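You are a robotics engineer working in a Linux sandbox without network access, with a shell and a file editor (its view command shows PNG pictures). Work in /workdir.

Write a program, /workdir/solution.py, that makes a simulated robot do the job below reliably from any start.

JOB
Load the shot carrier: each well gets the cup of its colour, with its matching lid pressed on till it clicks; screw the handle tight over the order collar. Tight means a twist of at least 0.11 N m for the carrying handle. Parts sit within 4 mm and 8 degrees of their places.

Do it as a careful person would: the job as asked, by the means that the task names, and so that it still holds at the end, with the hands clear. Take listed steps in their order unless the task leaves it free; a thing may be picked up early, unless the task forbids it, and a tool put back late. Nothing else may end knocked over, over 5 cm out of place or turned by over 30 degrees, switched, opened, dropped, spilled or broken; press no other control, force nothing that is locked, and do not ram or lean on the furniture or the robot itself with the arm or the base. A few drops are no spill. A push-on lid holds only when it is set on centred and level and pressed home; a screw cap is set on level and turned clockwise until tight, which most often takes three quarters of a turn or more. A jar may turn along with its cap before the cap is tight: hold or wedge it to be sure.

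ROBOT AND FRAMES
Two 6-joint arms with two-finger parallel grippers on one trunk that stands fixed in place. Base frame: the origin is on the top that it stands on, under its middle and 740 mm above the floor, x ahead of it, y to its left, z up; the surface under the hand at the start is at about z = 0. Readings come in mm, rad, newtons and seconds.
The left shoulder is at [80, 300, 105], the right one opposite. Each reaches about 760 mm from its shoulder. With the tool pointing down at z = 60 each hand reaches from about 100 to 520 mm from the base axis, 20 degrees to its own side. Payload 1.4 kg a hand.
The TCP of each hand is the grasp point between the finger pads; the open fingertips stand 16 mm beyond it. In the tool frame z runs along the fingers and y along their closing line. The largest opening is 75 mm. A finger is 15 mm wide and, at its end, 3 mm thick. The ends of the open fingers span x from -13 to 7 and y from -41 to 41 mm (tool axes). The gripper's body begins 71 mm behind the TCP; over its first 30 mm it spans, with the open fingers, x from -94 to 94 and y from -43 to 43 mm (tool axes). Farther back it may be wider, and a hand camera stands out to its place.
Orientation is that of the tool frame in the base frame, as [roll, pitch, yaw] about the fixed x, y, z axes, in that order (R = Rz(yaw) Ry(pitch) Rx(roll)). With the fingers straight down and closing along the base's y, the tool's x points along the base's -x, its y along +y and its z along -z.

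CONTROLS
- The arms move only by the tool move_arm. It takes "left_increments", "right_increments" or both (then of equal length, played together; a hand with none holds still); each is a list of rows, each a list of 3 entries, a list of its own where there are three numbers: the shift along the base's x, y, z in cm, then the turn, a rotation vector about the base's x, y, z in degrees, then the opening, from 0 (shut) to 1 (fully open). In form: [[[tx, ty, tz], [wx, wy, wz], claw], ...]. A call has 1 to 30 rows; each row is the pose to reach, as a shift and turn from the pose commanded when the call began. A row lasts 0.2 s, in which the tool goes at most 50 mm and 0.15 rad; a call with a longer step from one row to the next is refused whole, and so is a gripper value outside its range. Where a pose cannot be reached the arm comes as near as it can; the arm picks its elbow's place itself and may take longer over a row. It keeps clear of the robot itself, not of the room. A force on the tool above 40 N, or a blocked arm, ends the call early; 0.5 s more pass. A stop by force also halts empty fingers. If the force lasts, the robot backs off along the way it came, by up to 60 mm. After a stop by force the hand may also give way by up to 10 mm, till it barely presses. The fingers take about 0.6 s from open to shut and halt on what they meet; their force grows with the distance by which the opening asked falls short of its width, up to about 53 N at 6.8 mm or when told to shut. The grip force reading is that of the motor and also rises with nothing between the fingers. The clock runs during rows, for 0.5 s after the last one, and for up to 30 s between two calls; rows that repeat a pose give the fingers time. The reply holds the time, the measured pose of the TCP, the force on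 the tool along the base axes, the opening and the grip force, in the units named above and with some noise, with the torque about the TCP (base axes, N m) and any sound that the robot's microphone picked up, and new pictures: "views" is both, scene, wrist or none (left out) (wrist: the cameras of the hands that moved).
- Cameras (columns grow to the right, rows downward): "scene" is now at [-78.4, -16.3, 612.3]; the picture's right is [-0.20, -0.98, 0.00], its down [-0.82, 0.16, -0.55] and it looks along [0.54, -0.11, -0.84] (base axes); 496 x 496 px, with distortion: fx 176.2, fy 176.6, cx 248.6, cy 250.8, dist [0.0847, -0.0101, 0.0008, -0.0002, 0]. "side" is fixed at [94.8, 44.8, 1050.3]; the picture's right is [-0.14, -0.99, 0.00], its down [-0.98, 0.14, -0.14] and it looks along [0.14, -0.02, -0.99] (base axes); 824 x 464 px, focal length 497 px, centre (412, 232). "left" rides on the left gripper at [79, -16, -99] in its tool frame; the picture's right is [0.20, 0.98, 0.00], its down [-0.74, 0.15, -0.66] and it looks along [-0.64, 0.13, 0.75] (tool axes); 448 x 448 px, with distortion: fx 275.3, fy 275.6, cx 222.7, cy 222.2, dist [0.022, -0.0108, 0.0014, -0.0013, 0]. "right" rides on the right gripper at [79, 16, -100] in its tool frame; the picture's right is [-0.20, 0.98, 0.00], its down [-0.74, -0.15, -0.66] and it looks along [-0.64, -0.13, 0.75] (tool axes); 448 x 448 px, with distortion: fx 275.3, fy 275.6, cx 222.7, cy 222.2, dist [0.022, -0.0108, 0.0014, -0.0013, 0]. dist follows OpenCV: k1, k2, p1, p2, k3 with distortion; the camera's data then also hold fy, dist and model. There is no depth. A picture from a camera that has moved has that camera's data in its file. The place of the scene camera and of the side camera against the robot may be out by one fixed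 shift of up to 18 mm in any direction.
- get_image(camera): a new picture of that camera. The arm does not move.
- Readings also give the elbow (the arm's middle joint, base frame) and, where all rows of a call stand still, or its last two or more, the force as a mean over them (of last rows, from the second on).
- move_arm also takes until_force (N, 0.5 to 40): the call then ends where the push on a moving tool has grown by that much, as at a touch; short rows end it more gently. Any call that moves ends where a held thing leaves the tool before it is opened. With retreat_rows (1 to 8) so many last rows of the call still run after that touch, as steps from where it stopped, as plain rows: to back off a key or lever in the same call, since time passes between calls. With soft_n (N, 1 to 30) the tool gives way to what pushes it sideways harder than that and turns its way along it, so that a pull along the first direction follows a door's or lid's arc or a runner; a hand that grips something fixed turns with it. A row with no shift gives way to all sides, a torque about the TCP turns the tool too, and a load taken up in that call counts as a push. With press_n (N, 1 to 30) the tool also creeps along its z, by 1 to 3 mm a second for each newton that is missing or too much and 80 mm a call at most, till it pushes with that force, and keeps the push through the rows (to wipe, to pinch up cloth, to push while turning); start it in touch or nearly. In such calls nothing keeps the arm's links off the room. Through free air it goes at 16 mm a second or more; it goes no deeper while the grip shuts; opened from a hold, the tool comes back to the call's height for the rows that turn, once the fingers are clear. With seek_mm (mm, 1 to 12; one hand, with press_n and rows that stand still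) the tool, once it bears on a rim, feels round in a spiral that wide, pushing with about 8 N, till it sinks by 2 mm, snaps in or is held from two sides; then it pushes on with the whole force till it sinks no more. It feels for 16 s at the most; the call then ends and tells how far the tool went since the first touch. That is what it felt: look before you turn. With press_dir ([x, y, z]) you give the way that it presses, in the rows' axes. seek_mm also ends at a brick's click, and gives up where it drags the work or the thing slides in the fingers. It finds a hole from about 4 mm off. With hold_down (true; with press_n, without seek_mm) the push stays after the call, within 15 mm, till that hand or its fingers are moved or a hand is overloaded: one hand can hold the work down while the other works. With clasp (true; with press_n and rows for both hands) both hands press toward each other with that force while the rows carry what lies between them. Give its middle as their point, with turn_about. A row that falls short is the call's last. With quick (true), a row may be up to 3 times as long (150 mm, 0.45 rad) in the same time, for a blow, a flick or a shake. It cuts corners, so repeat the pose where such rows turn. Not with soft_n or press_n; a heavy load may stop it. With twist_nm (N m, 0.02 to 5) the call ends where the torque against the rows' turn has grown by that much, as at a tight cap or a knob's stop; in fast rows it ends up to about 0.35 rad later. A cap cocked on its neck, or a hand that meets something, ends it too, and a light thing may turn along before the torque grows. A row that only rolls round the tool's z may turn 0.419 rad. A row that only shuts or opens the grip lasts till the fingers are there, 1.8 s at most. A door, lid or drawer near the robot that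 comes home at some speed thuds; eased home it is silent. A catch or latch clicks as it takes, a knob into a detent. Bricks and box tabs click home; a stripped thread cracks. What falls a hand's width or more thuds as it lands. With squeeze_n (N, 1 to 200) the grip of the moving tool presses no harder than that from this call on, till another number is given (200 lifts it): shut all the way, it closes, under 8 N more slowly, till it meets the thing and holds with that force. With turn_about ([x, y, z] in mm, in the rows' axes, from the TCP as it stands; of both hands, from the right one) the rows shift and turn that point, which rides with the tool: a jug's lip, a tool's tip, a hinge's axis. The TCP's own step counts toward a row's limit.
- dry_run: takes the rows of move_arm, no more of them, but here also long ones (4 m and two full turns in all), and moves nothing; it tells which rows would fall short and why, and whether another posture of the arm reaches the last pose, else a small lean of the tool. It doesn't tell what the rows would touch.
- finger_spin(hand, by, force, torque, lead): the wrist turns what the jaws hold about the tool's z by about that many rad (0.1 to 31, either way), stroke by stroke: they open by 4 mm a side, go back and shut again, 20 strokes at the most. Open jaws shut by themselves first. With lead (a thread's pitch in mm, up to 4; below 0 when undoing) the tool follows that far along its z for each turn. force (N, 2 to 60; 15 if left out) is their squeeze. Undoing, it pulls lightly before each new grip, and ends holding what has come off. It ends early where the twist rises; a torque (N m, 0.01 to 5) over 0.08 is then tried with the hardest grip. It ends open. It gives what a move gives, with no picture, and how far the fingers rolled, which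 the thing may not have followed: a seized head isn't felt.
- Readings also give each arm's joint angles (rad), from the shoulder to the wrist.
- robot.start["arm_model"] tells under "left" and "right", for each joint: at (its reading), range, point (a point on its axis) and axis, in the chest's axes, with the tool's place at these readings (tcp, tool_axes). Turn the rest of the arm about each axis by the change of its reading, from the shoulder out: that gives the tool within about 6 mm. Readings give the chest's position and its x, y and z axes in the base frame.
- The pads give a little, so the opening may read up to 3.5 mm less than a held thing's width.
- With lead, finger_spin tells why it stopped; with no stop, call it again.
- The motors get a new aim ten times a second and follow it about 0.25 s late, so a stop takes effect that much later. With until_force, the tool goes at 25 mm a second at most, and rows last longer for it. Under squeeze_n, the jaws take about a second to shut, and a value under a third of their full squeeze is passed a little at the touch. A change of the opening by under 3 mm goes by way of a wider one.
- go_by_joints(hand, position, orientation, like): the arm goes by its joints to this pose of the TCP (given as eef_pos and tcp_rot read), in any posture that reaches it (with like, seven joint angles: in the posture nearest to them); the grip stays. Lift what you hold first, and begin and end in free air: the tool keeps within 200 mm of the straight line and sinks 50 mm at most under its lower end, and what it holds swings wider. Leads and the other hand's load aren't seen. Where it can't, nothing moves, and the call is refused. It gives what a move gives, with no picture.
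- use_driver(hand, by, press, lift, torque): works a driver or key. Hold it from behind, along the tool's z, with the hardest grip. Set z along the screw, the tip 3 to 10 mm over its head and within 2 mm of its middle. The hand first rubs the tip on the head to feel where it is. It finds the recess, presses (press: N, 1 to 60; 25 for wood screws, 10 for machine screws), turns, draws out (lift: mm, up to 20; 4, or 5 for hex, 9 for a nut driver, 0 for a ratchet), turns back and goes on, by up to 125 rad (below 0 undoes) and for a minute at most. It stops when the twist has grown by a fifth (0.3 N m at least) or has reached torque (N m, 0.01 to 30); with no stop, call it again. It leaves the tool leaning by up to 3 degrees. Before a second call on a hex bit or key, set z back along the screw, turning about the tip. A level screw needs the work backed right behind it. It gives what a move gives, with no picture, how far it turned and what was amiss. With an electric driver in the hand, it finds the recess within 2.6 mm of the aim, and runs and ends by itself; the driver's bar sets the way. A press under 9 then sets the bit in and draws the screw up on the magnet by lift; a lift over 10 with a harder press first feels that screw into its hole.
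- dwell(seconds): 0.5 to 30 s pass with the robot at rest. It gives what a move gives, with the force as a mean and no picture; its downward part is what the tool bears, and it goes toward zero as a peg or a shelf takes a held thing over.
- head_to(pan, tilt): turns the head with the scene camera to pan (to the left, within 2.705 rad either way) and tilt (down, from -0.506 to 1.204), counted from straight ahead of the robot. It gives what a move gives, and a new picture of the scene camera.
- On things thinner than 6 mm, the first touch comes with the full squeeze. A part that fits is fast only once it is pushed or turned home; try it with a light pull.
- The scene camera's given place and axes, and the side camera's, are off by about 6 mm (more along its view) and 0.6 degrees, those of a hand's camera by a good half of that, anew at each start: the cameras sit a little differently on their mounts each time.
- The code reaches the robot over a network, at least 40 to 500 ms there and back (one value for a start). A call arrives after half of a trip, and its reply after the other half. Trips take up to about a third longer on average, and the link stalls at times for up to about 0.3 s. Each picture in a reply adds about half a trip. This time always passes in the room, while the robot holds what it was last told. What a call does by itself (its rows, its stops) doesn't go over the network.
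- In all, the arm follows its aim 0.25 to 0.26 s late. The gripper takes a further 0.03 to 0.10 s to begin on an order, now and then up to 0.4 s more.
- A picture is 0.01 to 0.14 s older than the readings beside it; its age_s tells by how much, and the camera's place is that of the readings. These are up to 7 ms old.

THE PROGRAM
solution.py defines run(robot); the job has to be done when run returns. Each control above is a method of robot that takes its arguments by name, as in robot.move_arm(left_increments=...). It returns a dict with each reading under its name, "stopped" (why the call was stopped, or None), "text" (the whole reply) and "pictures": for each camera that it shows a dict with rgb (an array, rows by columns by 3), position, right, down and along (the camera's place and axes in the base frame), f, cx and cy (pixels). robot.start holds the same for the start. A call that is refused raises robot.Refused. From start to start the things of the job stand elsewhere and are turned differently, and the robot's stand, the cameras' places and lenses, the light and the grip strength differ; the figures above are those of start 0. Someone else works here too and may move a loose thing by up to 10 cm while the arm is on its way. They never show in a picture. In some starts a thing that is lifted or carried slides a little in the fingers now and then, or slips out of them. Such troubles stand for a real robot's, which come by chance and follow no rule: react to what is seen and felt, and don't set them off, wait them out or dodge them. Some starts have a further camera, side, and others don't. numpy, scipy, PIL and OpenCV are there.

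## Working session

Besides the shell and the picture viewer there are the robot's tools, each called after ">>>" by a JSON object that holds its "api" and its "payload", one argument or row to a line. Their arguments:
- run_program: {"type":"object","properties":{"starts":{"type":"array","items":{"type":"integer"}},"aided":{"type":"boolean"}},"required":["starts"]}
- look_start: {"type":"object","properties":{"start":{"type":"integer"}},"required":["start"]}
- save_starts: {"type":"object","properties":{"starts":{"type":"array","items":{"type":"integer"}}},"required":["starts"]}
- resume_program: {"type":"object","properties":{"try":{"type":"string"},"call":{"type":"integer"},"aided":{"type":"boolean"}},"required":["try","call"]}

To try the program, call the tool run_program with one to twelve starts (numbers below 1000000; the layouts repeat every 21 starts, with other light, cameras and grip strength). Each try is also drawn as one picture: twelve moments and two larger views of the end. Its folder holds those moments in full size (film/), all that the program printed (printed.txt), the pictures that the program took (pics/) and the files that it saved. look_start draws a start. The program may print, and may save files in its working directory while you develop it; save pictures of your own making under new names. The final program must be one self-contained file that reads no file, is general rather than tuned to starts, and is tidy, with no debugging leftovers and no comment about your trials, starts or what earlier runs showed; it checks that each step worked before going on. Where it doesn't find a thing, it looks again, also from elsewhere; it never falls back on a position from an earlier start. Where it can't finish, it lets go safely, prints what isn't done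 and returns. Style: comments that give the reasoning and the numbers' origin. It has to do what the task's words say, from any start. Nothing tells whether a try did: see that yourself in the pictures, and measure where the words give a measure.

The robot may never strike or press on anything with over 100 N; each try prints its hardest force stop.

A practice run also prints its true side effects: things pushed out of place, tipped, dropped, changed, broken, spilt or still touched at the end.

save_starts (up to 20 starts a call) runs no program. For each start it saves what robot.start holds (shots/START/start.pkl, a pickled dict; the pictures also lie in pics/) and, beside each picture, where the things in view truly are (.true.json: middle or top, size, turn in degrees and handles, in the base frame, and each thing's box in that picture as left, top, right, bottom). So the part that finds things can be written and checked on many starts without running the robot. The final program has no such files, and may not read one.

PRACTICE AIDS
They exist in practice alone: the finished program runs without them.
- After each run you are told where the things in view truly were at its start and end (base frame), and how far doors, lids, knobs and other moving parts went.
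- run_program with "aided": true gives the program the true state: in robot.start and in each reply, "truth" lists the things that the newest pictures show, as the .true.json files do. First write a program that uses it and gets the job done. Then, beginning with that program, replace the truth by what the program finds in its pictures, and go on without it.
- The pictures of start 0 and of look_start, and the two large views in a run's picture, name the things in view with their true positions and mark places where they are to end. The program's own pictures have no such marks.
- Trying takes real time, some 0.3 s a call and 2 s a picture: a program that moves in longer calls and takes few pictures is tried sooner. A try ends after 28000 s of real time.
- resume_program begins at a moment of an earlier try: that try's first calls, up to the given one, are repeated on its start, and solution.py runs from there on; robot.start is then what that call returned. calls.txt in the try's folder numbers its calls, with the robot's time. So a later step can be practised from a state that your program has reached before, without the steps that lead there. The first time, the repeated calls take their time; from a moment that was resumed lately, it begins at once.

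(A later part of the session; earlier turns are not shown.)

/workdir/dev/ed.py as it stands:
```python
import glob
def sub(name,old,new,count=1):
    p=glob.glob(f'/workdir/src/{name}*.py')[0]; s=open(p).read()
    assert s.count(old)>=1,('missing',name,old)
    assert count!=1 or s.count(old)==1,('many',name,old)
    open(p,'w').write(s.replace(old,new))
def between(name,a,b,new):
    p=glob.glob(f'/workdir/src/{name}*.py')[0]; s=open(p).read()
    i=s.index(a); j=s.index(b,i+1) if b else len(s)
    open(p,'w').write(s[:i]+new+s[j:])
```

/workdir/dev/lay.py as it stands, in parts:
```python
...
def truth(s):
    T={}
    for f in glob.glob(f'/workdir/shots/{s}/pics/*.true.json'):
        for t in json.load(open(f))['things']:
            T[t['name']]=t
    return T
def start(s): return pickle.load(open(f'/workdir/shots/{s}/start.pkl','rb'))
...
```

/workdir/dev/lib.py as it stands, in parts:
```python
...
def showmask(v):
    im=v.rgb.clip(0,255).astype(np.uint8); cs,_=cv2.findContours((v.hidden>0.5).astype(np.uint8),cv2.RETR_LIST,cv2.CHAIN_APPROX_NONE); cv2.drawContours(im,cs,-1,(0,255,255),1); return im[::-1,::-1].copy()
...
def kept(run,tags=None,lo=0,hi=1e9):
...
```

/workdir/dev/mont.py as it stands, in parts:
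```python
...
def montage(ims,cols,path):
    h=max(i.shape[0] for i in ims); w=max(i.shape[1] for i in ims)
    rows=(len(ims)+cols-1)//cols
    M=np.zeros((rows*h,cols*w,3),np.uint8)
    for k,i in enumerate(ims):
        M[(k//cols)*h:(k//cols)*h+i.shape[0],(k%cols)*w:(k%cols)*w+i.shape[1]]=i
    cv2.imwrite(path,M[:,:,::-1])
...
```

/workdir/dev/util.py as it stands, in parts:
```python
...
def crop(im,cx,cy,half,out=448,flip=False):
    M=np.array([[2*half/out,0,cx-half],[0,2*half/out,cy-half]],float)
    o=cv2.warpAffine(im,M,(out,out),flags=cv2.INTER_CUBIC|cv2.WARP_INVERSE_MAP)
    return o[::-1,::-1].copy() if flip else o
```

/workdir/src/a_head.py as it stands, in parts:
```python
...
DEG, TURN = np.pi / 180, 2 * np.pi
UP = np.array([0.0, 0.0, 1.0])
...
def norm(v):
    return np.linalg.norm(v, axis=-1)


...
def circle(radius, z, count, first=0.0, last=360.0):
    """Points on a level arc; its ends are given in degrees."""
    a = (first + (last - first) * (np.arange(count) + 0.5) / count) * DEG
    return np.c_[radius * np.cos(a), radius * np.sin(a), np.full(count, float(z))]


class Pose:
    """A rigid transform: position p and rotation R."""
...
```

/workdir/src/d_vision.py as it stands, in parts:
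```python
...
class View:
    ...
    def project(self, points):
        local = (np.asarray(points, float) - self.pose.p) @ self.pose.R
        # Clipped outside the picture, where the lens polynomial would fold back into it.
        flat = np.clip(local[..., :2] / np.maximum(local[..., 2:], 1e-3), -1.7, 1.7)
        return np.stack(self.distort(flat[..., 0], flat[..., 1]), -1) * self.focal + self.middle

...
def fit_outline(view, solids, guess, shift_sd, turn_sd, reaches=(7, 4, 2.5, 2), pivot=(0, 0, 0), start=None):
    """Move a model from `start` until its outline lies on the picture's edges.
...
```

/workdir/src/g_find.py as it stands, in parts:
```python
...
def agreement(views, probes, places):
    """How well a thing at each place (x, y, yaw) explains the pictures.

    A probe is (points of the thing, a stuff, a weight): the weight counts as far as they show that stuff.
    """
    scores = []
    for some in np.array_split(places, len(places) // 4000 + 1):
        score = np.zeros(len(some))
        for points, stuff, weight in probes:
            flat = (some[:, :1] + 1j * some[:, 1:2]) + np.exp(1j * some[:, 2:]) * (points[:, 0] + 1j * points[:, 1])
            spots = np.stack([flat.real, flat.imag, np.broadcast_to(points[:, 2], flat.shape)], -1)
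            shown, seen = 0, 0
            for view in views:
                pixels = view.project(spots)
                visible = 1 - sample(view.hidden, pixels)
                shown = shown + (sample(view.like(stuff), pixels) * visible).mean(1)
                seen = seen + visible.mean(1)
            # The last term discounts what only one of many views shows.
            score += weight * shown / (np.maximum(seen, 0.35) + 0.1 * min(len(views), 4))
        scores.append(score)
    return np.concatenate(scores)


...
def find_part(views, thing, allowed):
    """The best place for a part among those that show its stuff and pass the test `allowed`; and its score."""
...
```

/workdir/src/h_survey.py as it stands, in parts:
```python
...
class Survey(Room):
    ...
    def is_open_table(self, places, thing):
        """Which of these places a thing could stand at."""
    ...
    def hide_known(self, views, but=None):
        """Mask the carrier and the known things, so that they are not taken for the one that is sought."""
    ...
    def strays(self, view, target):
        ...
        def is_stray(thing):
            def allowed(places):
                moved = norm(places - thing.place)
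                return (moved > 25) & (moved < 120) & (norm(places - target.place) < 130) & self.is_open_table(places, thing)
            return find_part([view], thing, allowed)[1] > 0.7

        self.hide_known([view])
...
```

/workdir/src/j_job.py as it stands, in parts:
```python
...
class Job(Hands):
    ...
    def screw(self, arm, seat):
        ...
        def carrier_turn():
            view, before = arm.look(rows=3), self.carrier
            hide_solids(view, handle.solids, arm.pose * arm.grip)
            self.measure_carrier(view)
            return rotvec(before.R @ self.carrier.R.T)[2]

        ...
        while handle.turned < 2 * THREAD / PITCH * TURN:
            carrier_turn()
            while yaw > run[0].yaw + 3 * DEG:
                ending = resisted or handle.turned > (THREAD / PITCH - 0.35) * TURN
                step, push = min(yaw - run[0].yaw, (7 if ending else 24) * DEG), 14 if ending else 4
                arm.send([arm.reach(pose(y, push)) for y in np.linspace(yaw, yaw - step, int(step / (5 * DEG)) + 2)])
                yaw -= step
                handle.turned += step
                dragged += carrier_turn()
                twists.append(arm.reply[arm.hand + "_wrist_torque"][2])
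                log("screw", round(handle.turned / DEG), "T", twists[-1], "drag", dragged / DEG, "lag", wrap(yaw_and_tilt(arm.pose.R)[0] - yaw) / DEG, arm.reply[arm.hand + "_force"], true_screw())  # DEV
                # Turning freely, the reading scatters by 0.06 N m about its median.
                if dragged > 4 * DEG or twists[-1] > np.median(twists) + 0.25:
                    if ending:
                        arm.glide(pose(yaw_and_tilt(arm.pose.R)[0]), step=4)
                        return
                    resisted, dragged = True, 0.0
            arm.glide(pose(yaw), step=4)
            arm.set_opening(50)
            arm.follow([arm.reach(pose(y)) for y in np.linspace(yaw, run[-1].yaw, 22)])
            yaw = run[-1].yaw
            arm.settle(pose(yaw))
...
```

>>> {"api": "run_program", "payload": {
  "starts": [4,7,10,13,15,16,17,18],
  "aided": true
}}

```text
start 4: the program ran to its end; ended at 1063 s after 464 calls; force stops 0; side effects: none; picture: runs/018_start4/film.png
truly, at the start (base frame, mm): shot carrier middle [439.0, -59.0, 25.0], turned -6.0 degrees; green shot cup middle [417.0, 92.0, 26.0], turned 56.0 degrees; yellow shot cup middle [245.0, 185.0, 26.0], turned -129.0 degrees; red shot cup middle [254.0, 46.0, 26.0], turned 100.0 degrees; order collar middle [480.0, -342.0, 10.0], turned 73.0 degrees; green shot lid middle [599.0, -378.0, 6.0], turned -5.0 degrees; yellow shot lid middle [342.0, -219.0, 6.0], turned 64.0 degrees; red shot lid middle [256.0, -97.0, 6.0], turned -156.0 degrees; carrying handle middle [314.0, -20.0, 52.0], turned 172.0 degrees; blue shot lid middle [400.0, -380.0, 6.0], turned -90.0 degrees; blue shot cup middle [420.0, 180.0, 26.0], turned -90.0 degrees; leaflet middle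 [658.0, -87.0, 133.0], turned -88.0 degrees
truly, at the end (base frame, mm): shot carrier middle [439.0, -59.0, 25.0], turned -6.0 degrees; green shot cup middle [479.0, -89.0, 42.0], turned 55.0 degrees; yellow shot cup middle [444.0, -10.0, 42.0], turned -160.0 degrees; red shot cup middle [394.0, -80.0, 42.0], turned 42.0 degrees; order collar middle [439.0, -59.0, 26.0], turned 152.0 degrees; green shot lid middle [479.0, -89.0, 66.0], turned 1.0 degrees; yellow shot lid middle [444.0, -10.0, 66.0], turned 85.0 degrees; red shot lid middle [394.0, -80.0, 66.0], turned -169.0 degrees; carrying handle middle [439.0, -59.0, 88.0], turned -174.0 degrees; blue shot lid middle [400.0, -380.0, 6.0], turned -90.0 degrees; blue shot cup middle [420.0, 180.0, 26.0], turned -90.0 degrees
The carrier is loaded and its handle is tight.

start 7: the program ran to its end; ended at 914 s after 417 calls; force stops 0; side effects: none; picture: runs/018_start7/film.png
truly, at the start (base frame, mm): shot carrier middle [251.0, 144.0, 25.0], turned 17.0 degrees; green shot cup middle [164.0, -151.0, 26.0], turned 113.0 degrees; yellow shot cup middle [270.0, -47.0, 26.0], turned -114.0 degrees; red shot cup middle [451.0, 175.0, 26.0], turned 117.0 degrees; order collar middle [348.0, -33.0, 10.0], turned 61.0 degrees; green shot lid middle [460.0, 47.0, 6.0], turned -162.0 degrees; yellow shot lid middle [236.0, -304.0, 6.0], turned -11.0 degrees; red shot lid middle [367.0, -170.0, 6.0], turned -132.0 degrees; carrying handle middle [273.0, -206.0, 52.0], turned -94.0 degrees; blue shot cup middle [420.0, 280.0, 26.0], turned -90.0 degrees; blue shot lid middle [400.0, -280.0, 6.0], turned -90.0 degrees; leaflet middle [658.0, -16.0, 133.0], turned -91.0 degrees
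truly, at the end (base frame, mm): shot carrier middle [253.0, 144.0, 25.0], turned 16.0 degrees; green shot cup middle [301.0, 132.0, 42.0], turned 155.0 degrees; yellow shot cup middle [240.0, 191.0, 42.0], turned -86.0 degrees; red shot cup middle [220.0, 108.0, 42.0], turned 104.0 degrees; order collar middle [254.0, 143.0, 26.0], turned 30.0 degrees; green shot lid middle [301.0, 132.0, 66.0], turned -165.0 degrees; yellow shot lid middle [240.0, 191.0, 66.0], turned 98.0 degrees; red shot lid middle [220.0, 108.0, 66.0], turned -57.0 degrees; carrying handle middle [253.0, 144.0, 88.0], turned -29.0 degrees; blue shot cup middle [420.0, 280.0, 26.0], turned -90.0 degrees; blue shot lid middle [400.0, -280.0, 6.0], turned -90.0 degrees
The carrier is loaded and its handle is tight.

start 10: the program ran to its end; ended at 1104 s after 462 calls; force stops 0; side effects: none; picture: runs/018_start10/film.png
truly, at the start (base frame, mm): shot carrier middle [369.0, -18.0, 25.0], turned -81.0 degrees; green shot cup middle [290.0, 161.0, 26.0], turned 18.0 degrees; yellow shot cup middle [196.0, 89.0, 26.0], turned -2.0 degrees; red shot cup middle [403.0, 150.0, 26.0], turned 26.0 degrees; order collar middle [274.0, -190.0, 10.0], turned -35.0 degrees; green shot lid middle [270.0, -325.0, 6.0], turned -33.0 degrees; yellow shot lid middle [365.0, -207.0, 6.0], turned -16.0 degrees; red shot lid middle [128.0, -96.0, 6.0], turned 106.0 degrees; carrying handle middle [517.0, -69.0, 52.0], turned -127.0 degrees; blue shot cup middle [420.0, 230.0, 26.0], turned -90.0 degrees; blue shot lid middle [400.0, -330.0, 6.0], turned -90.0 degrees; leaflet middle [659.0, -40.0, 133.0], turned -90.0 degrees
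truly, at the end (base frame, mm): shot carrier middle [373.0, -19.0, 25.0], turned -86.0 degrees; green shot cup middle [350.0, -65.0, 42.0], turned -6.0 degrees; yellow shot cup middle [422.0, -17.0, 42.0], turned -45.0 degrees; red shot cup middle [344.0, 23.0, 42.0], turned 28.0 degrees; order collar middle [373.0, -20.0, 26.0], turned 0.0 degrees; green shot lid middle [350.0, -65.0, 66.0], turned 16.0 degrees; yellow shot lid middle [422.0, -17.0, 66.0], turned 1.0 degrees; red shot lid middle [344.0, 23.0, 66.0], turned 135.0 degrees; carrying handle middle [373.0, -19.0, 88.0], turned -83.0 degrees; blue shot lid middle [400.0, -330.0, 6.0], turned -90.0 degrees; blue shot cup middle [420.0, 230.0, 26.0], turned -90.0 degrees
The carrier is loaded and its handle is tight.

start 13: the program ran to its end; ended at 985 s after 438 calls; force stops 0; side effects: none; picture: runs/018_start13/film.png
truly, at the start (base frame, mm): shot carrier middle [389.0, 24.0, 25.0], turned 162.0 degrees; green shot cup middle [357.0, -234.0, 26.0], turned -170.0 degrees; yellow shot cup middle [295.0, 348.0, 26.0], turned 10.0 degrees; red shot cup middle [210.0, 78.0, 26.0], turned 108.0 degrees; order collar middle [577.0, -325.0, 10.0], turned 112.0 degrees; green shot lid middle [243.0, -296.0, 6.0], turned 108.0 degrees; yellow shot lid middle [162.0, -11.0, 6.0], turned 123.0 degrees; red shot lid middle [323.0, -420.0, 6.0], turned 6.0 degrees; carrying handle middle [218.0, -193.0, 52.0], turned -37.0 degrees; blue shot lid middle [400.0, -330.0, 6.0], turned -90.0 degrees; blue shot cup middle [420.0, 230.0, 26.0], turned -90.0 degrees; leaflet middle [649.0, 7.0, 133.0], turned -88.0 degrees
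truly, at the end (base frame, mm): shot carrier middle [390.0, 26.0, 25.0], turned 158.0 degrees; green shot cup middle [360.0, 65.0, 42.0], turned -168.0 degrees; yellow shot cup middle [370.0, -21.0, 42.0], turned -51.0 degrees; red shot cup middle [438.0, 32.0, 42.0], turned 126.0 degrees; order collar middle [390.0, 26.0, 26.0], turned -157.0 degrees; green shot lid middle [360.0, 65.0, 66.0], turned -178.0 degrees; yellow shot lid middle [370.0, -21.0, 66.0], turned 90.0 degrees; red shot lid middle [438.0, 32.0, 66.0], turned 67.0 degrees; carrying handle middle [390.0, 26.0, 88.0], turned 28.0 degrees; blue shot lid middle [400.0, -330.0, 6.0], turned -90.0 degrees; blue shot cup middle [420.0, 230.0, 26.0], turned -90.0 degrees
The carrier is loaded and its handle is tight.

start 15: the program ran to its end; ended at 1123 s after 475 calls; force stops 0; side effects: none; picture: runs/018_start15/film.png
truly, at the start (base frame, mm): shot carrier middle [417.0, 11.0, 25.0], turned 7.0 degrees; green shot cup middle [278.0, 195.0, 26.0], turned 11.0 degrees; yellow shot cup middle [502.0, 172.0, 26.0], turned -132.0 degrees; red shot cup middle [274.0, 85.0, 26.0], turned 71.0 degrees; order collar middle [422.0, -139.0, 10.0], turned 104.0 degrees; green shot lid middle [302.0, -172.0, 6.0], turned 71.0 degrees; yellow shot lid middle [148.0, 87.0, 6.0], turned -64.0 degrees; red shot lid middle [219.0, -152.0, 6.0], turned 87.0 degrees; carrying handle middle [533.0, -263.0, 52.0], turned 153.0 degrees; blue shot cup middle [420.0, 330.0, 26.0], turned -90.0 degrees; blue shot lid middle [400.0, -230.0, 6.0], turned -90.0 degrees; leaflet middle [666.0, 36.0, 133.0], turned -91.0 degrees
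truly, at the end (base frame, mm): shot carrier middle [420.0, 12.0, 25.0], turned 4.0 degrees; green shot cup middle [464.0, -11.0, 42.0], turned 3.0 degrees; yellow shot cup middle [416.0, 62.0, 42.0], turned -154.0 degrees; red shot cup middle [378.0, -16.0, 42.0], turned 51.0 degrees; order collar middle [420.0, 12.0, 26.0], turned 137.0 degrees; green shot lid middle [464.0, -11.0, 66.0], turned 76.0 degrees; yellow shot lid middle [416.0, 62.0, 66.0], turned -32.0 degrees; red shot lid middle [378.0, -16.0, 66.0], turned 92.0 degrees; carrying handle middle [420.0, 12.0, 88.0], turned -156.0 degrees; blue shot cup middle [420.0, 330.0, 26.0], turned -90.0 degrees; blue shot lid middle [400.0, -230.0, 6.0], turned -90.0 degrees
The carrier is loaded and its handle is tight.

start 16: the program ran to its end; ended at 955 s after 422 calls; force stops 0; side effects: none; picture: runs/018_start16/film.png
truly, at the start (base frame, mm): shot carrier middle [426.0, -60.0, 25.0], turned 95.0 degrees; green shot cup middle [258.0, 76.0, 26.0], turned -148.0 degrees; yellow shot cup middle [302.0, 283.0, 26.0], turned -102.0 degrees; red shot cup middle [431.0, 84.0, 26.0], turned -125.0 degrees; order collar middle [427.0, -215.0, 10.0], turned -6.0 degrees; green shot lid middle [280.0, -47.0, 6.0], turned 77.0 degrees; yellow shot lid middle [338.0, -230.0, 6.0], turned 126.0 degrees; red shot lid middle [307.0, -343.0, 6.0], turned -42.0 degrees; carrying handle middle [201.0, -62.0, 52.0], turned 160.0 degrees; blue shot cup middle [420.0, 230.0, 26.0], turned -90.0 degrees; blue shot lid middle [400.0, -330.0, 6.0], turned -90.0 degrees; leaflet middle [641.0, -23.0, 133.0], turned -91.0 degrees
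truly, at the end (base frame, mm): shot carrier middle [426.0, -59.0, 25.0], turned 94.0 degrees; green shot cup middle [447.0, -15.0, 42.0], turned -163.0 degrees; yellow shot cup middle [376.0, -63.0, 42.0], turned -150.0 degrees; red shot cup middle [454.0, -100.0, 42.0], turned -155.0 degrees; order collar middle [427.0, -59.0, 26.0], turned 14.0 degrees; green shot lid middle [447.0, -15.0, 66.0], turned 133.0 degrees; yellow shot lid middle [376.0, -63.0, 66.0], turned 146.0 degrees; red shot lid middle [454.0, -100.0, 66.0], turned -7.0 degrees; carrying handle middle [426.0, -59.0, 88.0], turned 161.0 degrees; blue shot lid middle [400.0, -330.0, 6.0], turned -90.0 degrees; blue shot cup middle [420.0, 230.0, 26.0], turned -90.0 degrees
The carrier is loaded and its handle is tight.

start 17: the program ran to its end; ended at 1247 s after 454 calls; force stops 0; side effects: none; picture: runs/018_start17/film.png
truly, at the start (base frame, mm): shot carrier middle [226.0, -123.0, 25.0], turned 139.0 degrees; green shot cup middle [344.0, 59.0, 26.0], turned 166.0 degrees; yellow shot cup middle [274.0, 314.0, 26.0], turned -11.0 degrees; red shot cup middle [481.0, 80.0, 26.0], turned -26.0 degrees; order collar middle [410.0, -126.0, 10.0], turned 132.0 degrees; green shot lid middle [500.0, -248.0, 6.0], turned -3.0 degrees; yellow shot lid middle [484.0, -77.0, 6.0], turned 176.0 degrees; red shot lid middle [313.0, -355.0, 6.0], turned -163.0 degrees; carrying handle middle [490.0, -341.0, 52.0], turned 35.0 degrees; blue shot cup middle [420.0, 280.0, 26.0], turned -90.0 degrees; blue shot lid middle [400.0, -280.0, 6.0], turned -90.0 degrees; leaflet middle [659.0, 10.0, 133.0], turned -90.0 degrees
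truly, at the end (base frame, mm): shot carrier middle [227.0, -122.0, 25.0], turned 138.0 degrees; green shot cup middle [211.0, -76.0, 42.0], turned 167.0 degrees; yellow shot cup middle [192.0, -160.0, 42.0], turned -89.0 degrees; red shot cup middle [275.0, -133.0, 42.0], turned -62.0 degrees; order collar middle [227.0, -122.0, 26.0], turned 156.0 degrees; green shot lid middle [211.0, -76.0, 66.0], turned -2.0 degrees; yellow shot lid middle [192.0, -160.0, 66.0], turned 175.0 degrees; red shot lid middle [275.0, -133.0, 66.0], turned -112.0 degrees; carrying handle middle [227.0, -122.0, 88.0], turned 128.0 degrees; blue shot lid middle [400.0, -280.0, 6.0], turned -90.0 degrees; blue shot cup middle [420.0, 280.0, 26.0], turned -90.0 degrees
The carrier is loaded and its handle is tight.

start 18: the program ran to its end; ended at 1133 s after 474 calls; force stops 0; side effects: none; picture: runs/018_start18/film.png
truly, at the start (base frame, mm): shot carrier middle [395.0, 199.0, 25.0], turned 87.0 degrees; green shot cup middle [135.0, 96.0, 26.0], turned 178.0 degrees; yellow shot cup middle [219.0, 293.0, 26.0], turned 83.0 degrees; red shot cup middle [162.0, 375.0, 26.0], turned -114.0 degrees; order collar middle [343.0, 72.0, 10.0], turned 139.0 degrees; green shot lid middle [216.0, 201.0, 6.0], turned -32.0 degrees; yellow shot lid middle [597.0, -171.0, 6.0], turned -43.0 degrees; red shot lid middle [161.0, -115.0, 6.0], turned -156.0 degrees; carrying handle middle [395.0, -231.0, 52.0], turned 22.0 degrees; blue shot cup middle [420.0, 430.0, 26.0], turned -90.0 degrees; blue shot lid middle [400.0, -130.0, 6.0], turned -90.0 degrees; leaflet middle [631.0, 125.0, 133.0], turned -84.0 degrees
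truly, at the end (base frame, mm): shot carrier middle [396.0, 199.0, 25.0], turned 85.0 degrees; green shot cup middle [423.0, 240.0, 42.0], turned -118.0 degrees; yellow shot cup middle [345.0, 203.0, 42.0], turned 25.0 degrees; red shot cup middle [417.0, 155.0, 42.0], turned 138.0 degrees; order collar middle [396.0, 199.0, 26.0], turned 168.0 degrees; green shot lid middle [423.0, 240.0, 66.0], turned -36.0 degrees; yellow shot lid middle [345.0, 203.0, 66.0], turned -46.0 degrees; red shot lid middle [417.0, 155.0, 66.0], turned -100.0 degrees; carrying handle middle [396.0, 199.0, 88.0], turned 107.0 degrees; blue shot cup middle [420.0, 430.0, 26.0], turned -90.0 degrees; blue shot lid middle [400.0, -130.0, 6.0], turned -90.0 degrees
The carrier is loaded and its handle is tight.
```

```bash
cd /workdir/dev; ./s 18; for s in 4 7 10 13 15 16 17 18; do echo "-- $s"; ./o 18:$s | grep "\] screw" | tail -3 | cut -c1-120; done
```

```text
== 018_start10/out.txt
[60 138s] seek red cup 0 3 [408. 153. 0.] 0.97 T[-2 1 0] t0
[67 162s] seek handle 0 3 [531. -63. 0.] 0.62 T[-2 3 0] t0
[115 305s] FAILED the yellow cup is not where it was
[124 333s] seek yellow cup 0 3 [133. 34. 0.] 0.91 T[2 2 0] t0
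[457 1092s] DONE
== 018_start13/out.txt
[60 130s] seek yellow cup 0 3 [301. 352. 0.] 0.92 T[3 1 0] t0
[67 149s] seek green cup 0 3 [364. -230. 0.] 1.00 T[-1 1 0] t0
[433 974s] DONE
== 018_start15/out.txt
[60 141s] seek handle 0 3 [531. -256. 0.] 0.88 T[-2 -2 0] t0
[67 164s] seek yellow cup 0 3 [498. 177. 0.] 0.89 T[-1 0 0] t0
[129 328s] slid 0.28 0.81
[470 1111s] DONE
== 018_start16/out.txt
[418 944s] DONE
== 018_start17/out.txt
[60 156s] seek yellow cup 0 3 [270. 313. 0.] 0.98 T[5 2 0] t0
[67 177s] seek handle 0 3 [480. -342. 0.] 1.02 T[-1 -2 0] t0
[74 203s] seek red cup 0 3 [470. 82. 0.] 0.82 T[7 -5 0] t0
[108 314s] slid 0.46 0.77
[108 314s] FAILED the left arm does not reach [184. -154. 97.]
[122 360s] seek yellow cup 0 3 [271. 298. 0.] 0.97 T[9 2 0] t0
[235 704s] stray handle
[241 722s] seek handle 0 3 [482. -343. 0.] 1.02 T[-3 -2 0] t0
[241 722s] FAILED the handle was in the way
[247 742s] seek green lid 0 3 [491. -250. 0.] 1.09 T[0 -2 0] t0
[451 1237s] DONE
== 018_start18/out.txt
[55 120s] found red cup [195. 374. 0.] 0.73 T[-9 15 0] t0
[62 144s] seek yellow cup 0 3 [241. 307. 0.] 0.86 T[2 0 0] t0
[70 170s] seek green cup 0 3 [160. 110. 0.] 0.94 T[-1 0 0] t0
[79 198s] seek red cup 0 3 [187. 391. 0.] 0.73 T[-1 -2 0] t0
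[86 217s] seek yellow lid 0 3 [617. -158. 0.] 0.99 T[4 2 0] t0
[93 236s] seek handle 0 3 [413. -215. 0.] 1.08 T[5 -2 0] t0
[247 648s] slid 0.65 0.81
[260 682s] relay handle [420. 0. 0.] right 15.00
[470 1122s] DONE
== 018_start4/out.txt
[61 131s] seek green lid 0 3 [598. -381. 0.] 1.03 T[-5 -2 0] t0
[106 243s] stray handle
[112 260s] seek handle 0 3 [314. -22. 0.] 1.02 T[0 1 0] t0
[112 260s] FAILED the handle was in the way
[119 282s] seek green cup 0 3 [414. 90. 0.] 0.86 T[4 0 0] t0
[123 300s] stray handle
[129 317s] seek handle 0 3 [313. -22. 0.] 1.02 T[0 1 0] t0
[129 317s] FAILED the handle was in the way
[136 340s] seek green cup 0 3 [416. 90. 0.] 0.87 T[2 0 0] t0
[140 357s] stray handle
[146 374s] seek handle 0 3 [313. -22. 0.] 1.02 T[0 1 0] t0
[146 374s] FAILED the handle was in the way
[153 396s] seek green cup 0 3 [414. 90. 0.] 0.87 T[4 -1 0] t0
[460 1053s] DONE
== 018_start7/out.txt
[60 132s] seek red cup 0 3 [461. 186. 0.] 0.86 T[-4 2 0] t0
[413 905s] DONE
-- 4
[452 1040s] screw 1095 T 0.19 drag 2.83 lag 0.91 [1.7, -0.5, 4.9] z36 t0 y-162 c[439, -60, -6]
[454 1043s] screw 1102 T 0.23 drag 2.89 lag 1.45 [2.3, -0.8, 4.6] z36 t0 y-168 c[439, -60, -6]
[456 1046s] screw 1109 T 0.39 drag 3.10 lag 2.57 [2, -0.2, 6] z36 t0 y-174 c[439, -59, -6]
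-- 7
[399 877s] screw 1105 T 0.25 drag 3.91 lag 2.86 [-0.6, 2, 9.2] z36 t0 y-22 c[252, 143, 18]
[401 880s] screw 1110 T 0.27 drag 3.89 lag 3.18 [-2, 1.6, 9.4] z36 t0 y-26 c[252, 143, 18]
[409 897s] screw 1117 T 0.33 drag 3.94 lag 1.53 [-4.6, -1.3, 9.3] z36 t0 y-29 c[253, 144, 16]
-- 10
[449 1078s] screw 1124 T 0.23 drag 2.67 lag 1.04 [1.2, -1.4, 6.9] z36 t0 y-76 c[373, -20, -85]
[451 1081s] screw 1131 T 0.32 drag 2.62 lag 1.52 [1.7, -2.6, 6.1] z36 t0 y-80 c[373, -20, -85]
[453 1084s] screw 1138 T 0.47 drag 4.09 lag 2.36 [2.2, -2.8, 6.5] z36 t0 y-83 c[373, -19, -86]
-- 13
[425 961s] screw 1102 T 0.19 drag 2.37 lag 0.82 [1.2, -0.4, 4.8] z36 t0 y41 c[389, 24, 161]
[427 963s] screw 1109 T 0.28 drag 2.60 lag 1.78 [1.7, -0.7, 4.7] z36 t0 y35 c[389, 24, 161]
[429 966s] screw 1116 T 0.30 drag 5.38 lag 2.51 [1.2, -1.5, 3.8] z36 t0 y28 c[390, 26, 158]
-- 15
[462 1097s] screw 1113 T 0.26 drag 1.47 lag 1.97 [-2, -2, 2.4] z36 t0 y-148 c[420, 12, 4]
[464 1100s] screw 1120 T 0.30 drag 1.87 lag 2.44 [-0.1, -0.2, 4] z36 t0 y-152 c[420, 12, 4]
[466 1103s] screw 1127 T 0.43 drag 1.93 lag 3.22 [-2.6, -2.6, 1.9] z36 t0 y-155 c[420, 12, 4]
-- 16
[410 931s] screw 1093 T 0.16 drag -3.33 lag 1.21 [-2.5, -1.2, 1.9] z36 t0 y173 c[426, -60, 96]
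[412 934s] screw 1100 T 0.26 drag -3.22 lag 2.05 [-2.5, -2.6, 2.7] z36 t0 y167 c[426, -60, 96]
[414 936s] screw 1107 T 0.35 drag -1.94 lag 2.57 [-2.1, -2.4, 2.8] z36 t0 y161 c[426, -59, 94]
-- 17
[443 1220s] screw 1098 T 0.18 drag -0.58 lag 1.72 [-2.9, -1.5, 8.3] z36 t0 y138 c[227, -122, 138]
[445 1224s] screw 1105 T 0.30 drag -0.54 lag 2.80 [-1.2, 0.3, 8.9] z36 t0 y132 c[227, -122, 138]
[447 1227s] screw 1110 T 0.37 drag -0.54 lag 3.13 [-1, -1, 7.4] z36 t0 y128 c[227, -122, 138]
-- 18
[456 1094s] screw 1105 T 0.21 drag -0.66 lag 2.19 [-1.8, 1.4, 4.8] z36 t0 y115 c[396, 198, 87]
[458 1097s] screw 1110 T 0.31 drag -0.59 lag 3.09 [-0.7, 0.4, 5.9] z36 t0 y111 c[396, 198, 87]
[466 1114s] screw 1117 T 0.34 drag -0.54 lag 2.33 [-0.2, -2.2, 6.5] z36 t0 y107 c[396, 199, 85]
```

```bash
cd /workdir/dev; cat > t29.py <<'EOF'
from mock import *
ims=[]
for run,n in (('18:4',106),('18:17',235)):
    job=[k for k in kept(run,['load','seek'],0,n)][-1].job; k=kept(run,['locate'],n,n)[0]; v=k.view; target=job.things[k.name]; th=job.things['handle']
    job.hide_known([v])
    def allowed(places):
        moved = norm(places - th.place)
        return (moved > 25) & (moved < 120) & (norm(places - target.place) < 130) & job.is_open_table(places, th)
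    p,s=find_part([v],th,allowed); print(p,s,th.place)
    im=showmask(v)[::-1,::-1].copy(); cv2.circle(im,tuple(v.project(p+96*UP).astype(int)),8,(255,0,255),1); ims.append(im[::-1,::-1])
montage(ims,2,'../out/m.png')
EOF
python3 t29.py
```

```text
[391.56   3.94   0.  ] 0.8102668337523937 [313.25 -20.56   0.  ]
[ 502.25 -279.12    0.  ] 0.7899259552359581 [ 480.38 -342.12    0.  ]
```

View /workdir/out/m.png

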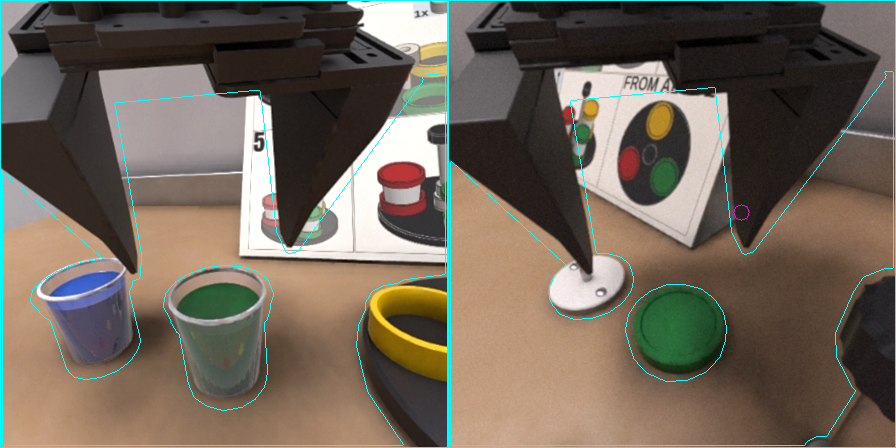

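```bash
cd /workdir/dev; python3 - <<'EOF'
from ed import *
sub('h_','''            return find_part([view], thing, allowed)[1] > 0.7
''','''            place, score = find_part([view], thing, allowed)
            return score > 0.7 and fit_outline(view, thing.solids, Pose(place), (8, 8, 2), 0).count > 50
''')
sub('j_','''                dragged += carrier_turn()
''','''                dragged = 0.6 * dragged + carrier_turn()  # fading, so that slow wobble does not add up
''')
sub('j_','''                if dragged > 4 * DEG or twists[-1] > np.median(twists) + 0.25:
''','''                if (twists[-1] - np.median(twists)) / 0.26 + dragged / (14 * DEG) > 1:
''')
EOF
sed -i 's/print(p,s,th.place)/print(p,s,fit_outline(v,th.solids,Pose(p),(8,8,2),0)[1:])/' t29.py; python3 t29.py
python3 - <<'EOF'
from mock import *
ims=[]
for n in (1,9,11):
    T=truth(n); print(n,{k.replace(' shot',''):(*[int(x) for x in t['centre'][:2]],) for k,t in T.items()},T['leaflet']['yaw'])
    im=start(n)['pictures']['scene']['rgb']; ims.append(crop(im,248,235,170,520))
montage(ims,3,'../out/m.png')
EOF
./o 18 | grep "\] locate" | awk '{print $4, $5, $6, $7}' | sed -E 's/^(red|green|yellow) //' | awk '{k=$1; if(!(k in m)||$2<m[k])m[k]=$2; if(!(k in c)||$3<c[k])c[k]=$3} END{for(k in m)print k,m[k],c[k]}'
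```

```text
[391.56   3.94   0.  ] 0.8102668337523937 (np.float64(0.14814814814814814), 4)
[ 502.25 -279.12    0.  ] 0.7899259552359581 (np.float64(0.07142857142857142), 7)
1 {'shot carrier': (415, -53), 'green cup': (600, 57), 'yellow cup': (767, 37), 'red cup': (511, -194), 'order collar': (309, -210), 'green lid': (255, 5), 'yellow lid': (276, 154), 'red lid': (76, -123), 'carrying handle': (87, -160), 'leaflet': (444, -357), 'blue lid': (170, -100), 'blue cup': (730, -120)} -180.0
9 {'shot carrier': (173, 41), 'green cup': (363, 114), 'yellow cup': (346, -60), 'red cup': (470, 191), 'order collar': (488, 46), 'green lid': (580, -279), 'yellow lid': (438, -58), 'red lid': (207, -206), 'carrying handle': (430, 22), 'blue cup': (420, 330), 'blue lid': (400, -230), 'leaflet': (659, 60)} -90.0
11 {'shot carrier': (342, -152), 'green cup': (500, -37), 'yellow cup': (152, 80), 'red cup': (410, 22), 'order collar': (361, -428), 'green lid': (722, -398), 'yellow lid': (307, -349), 'red lid': (420, -398), 'carrying handle': (535, -171), 'blue cup': (276, 106), 'leaflet': (634, 88), 'blue lid': (658, -304)} -43.0
lid 0.79 61
cup 0.07 9
handle 0.54 81
collar 0.82 73
```

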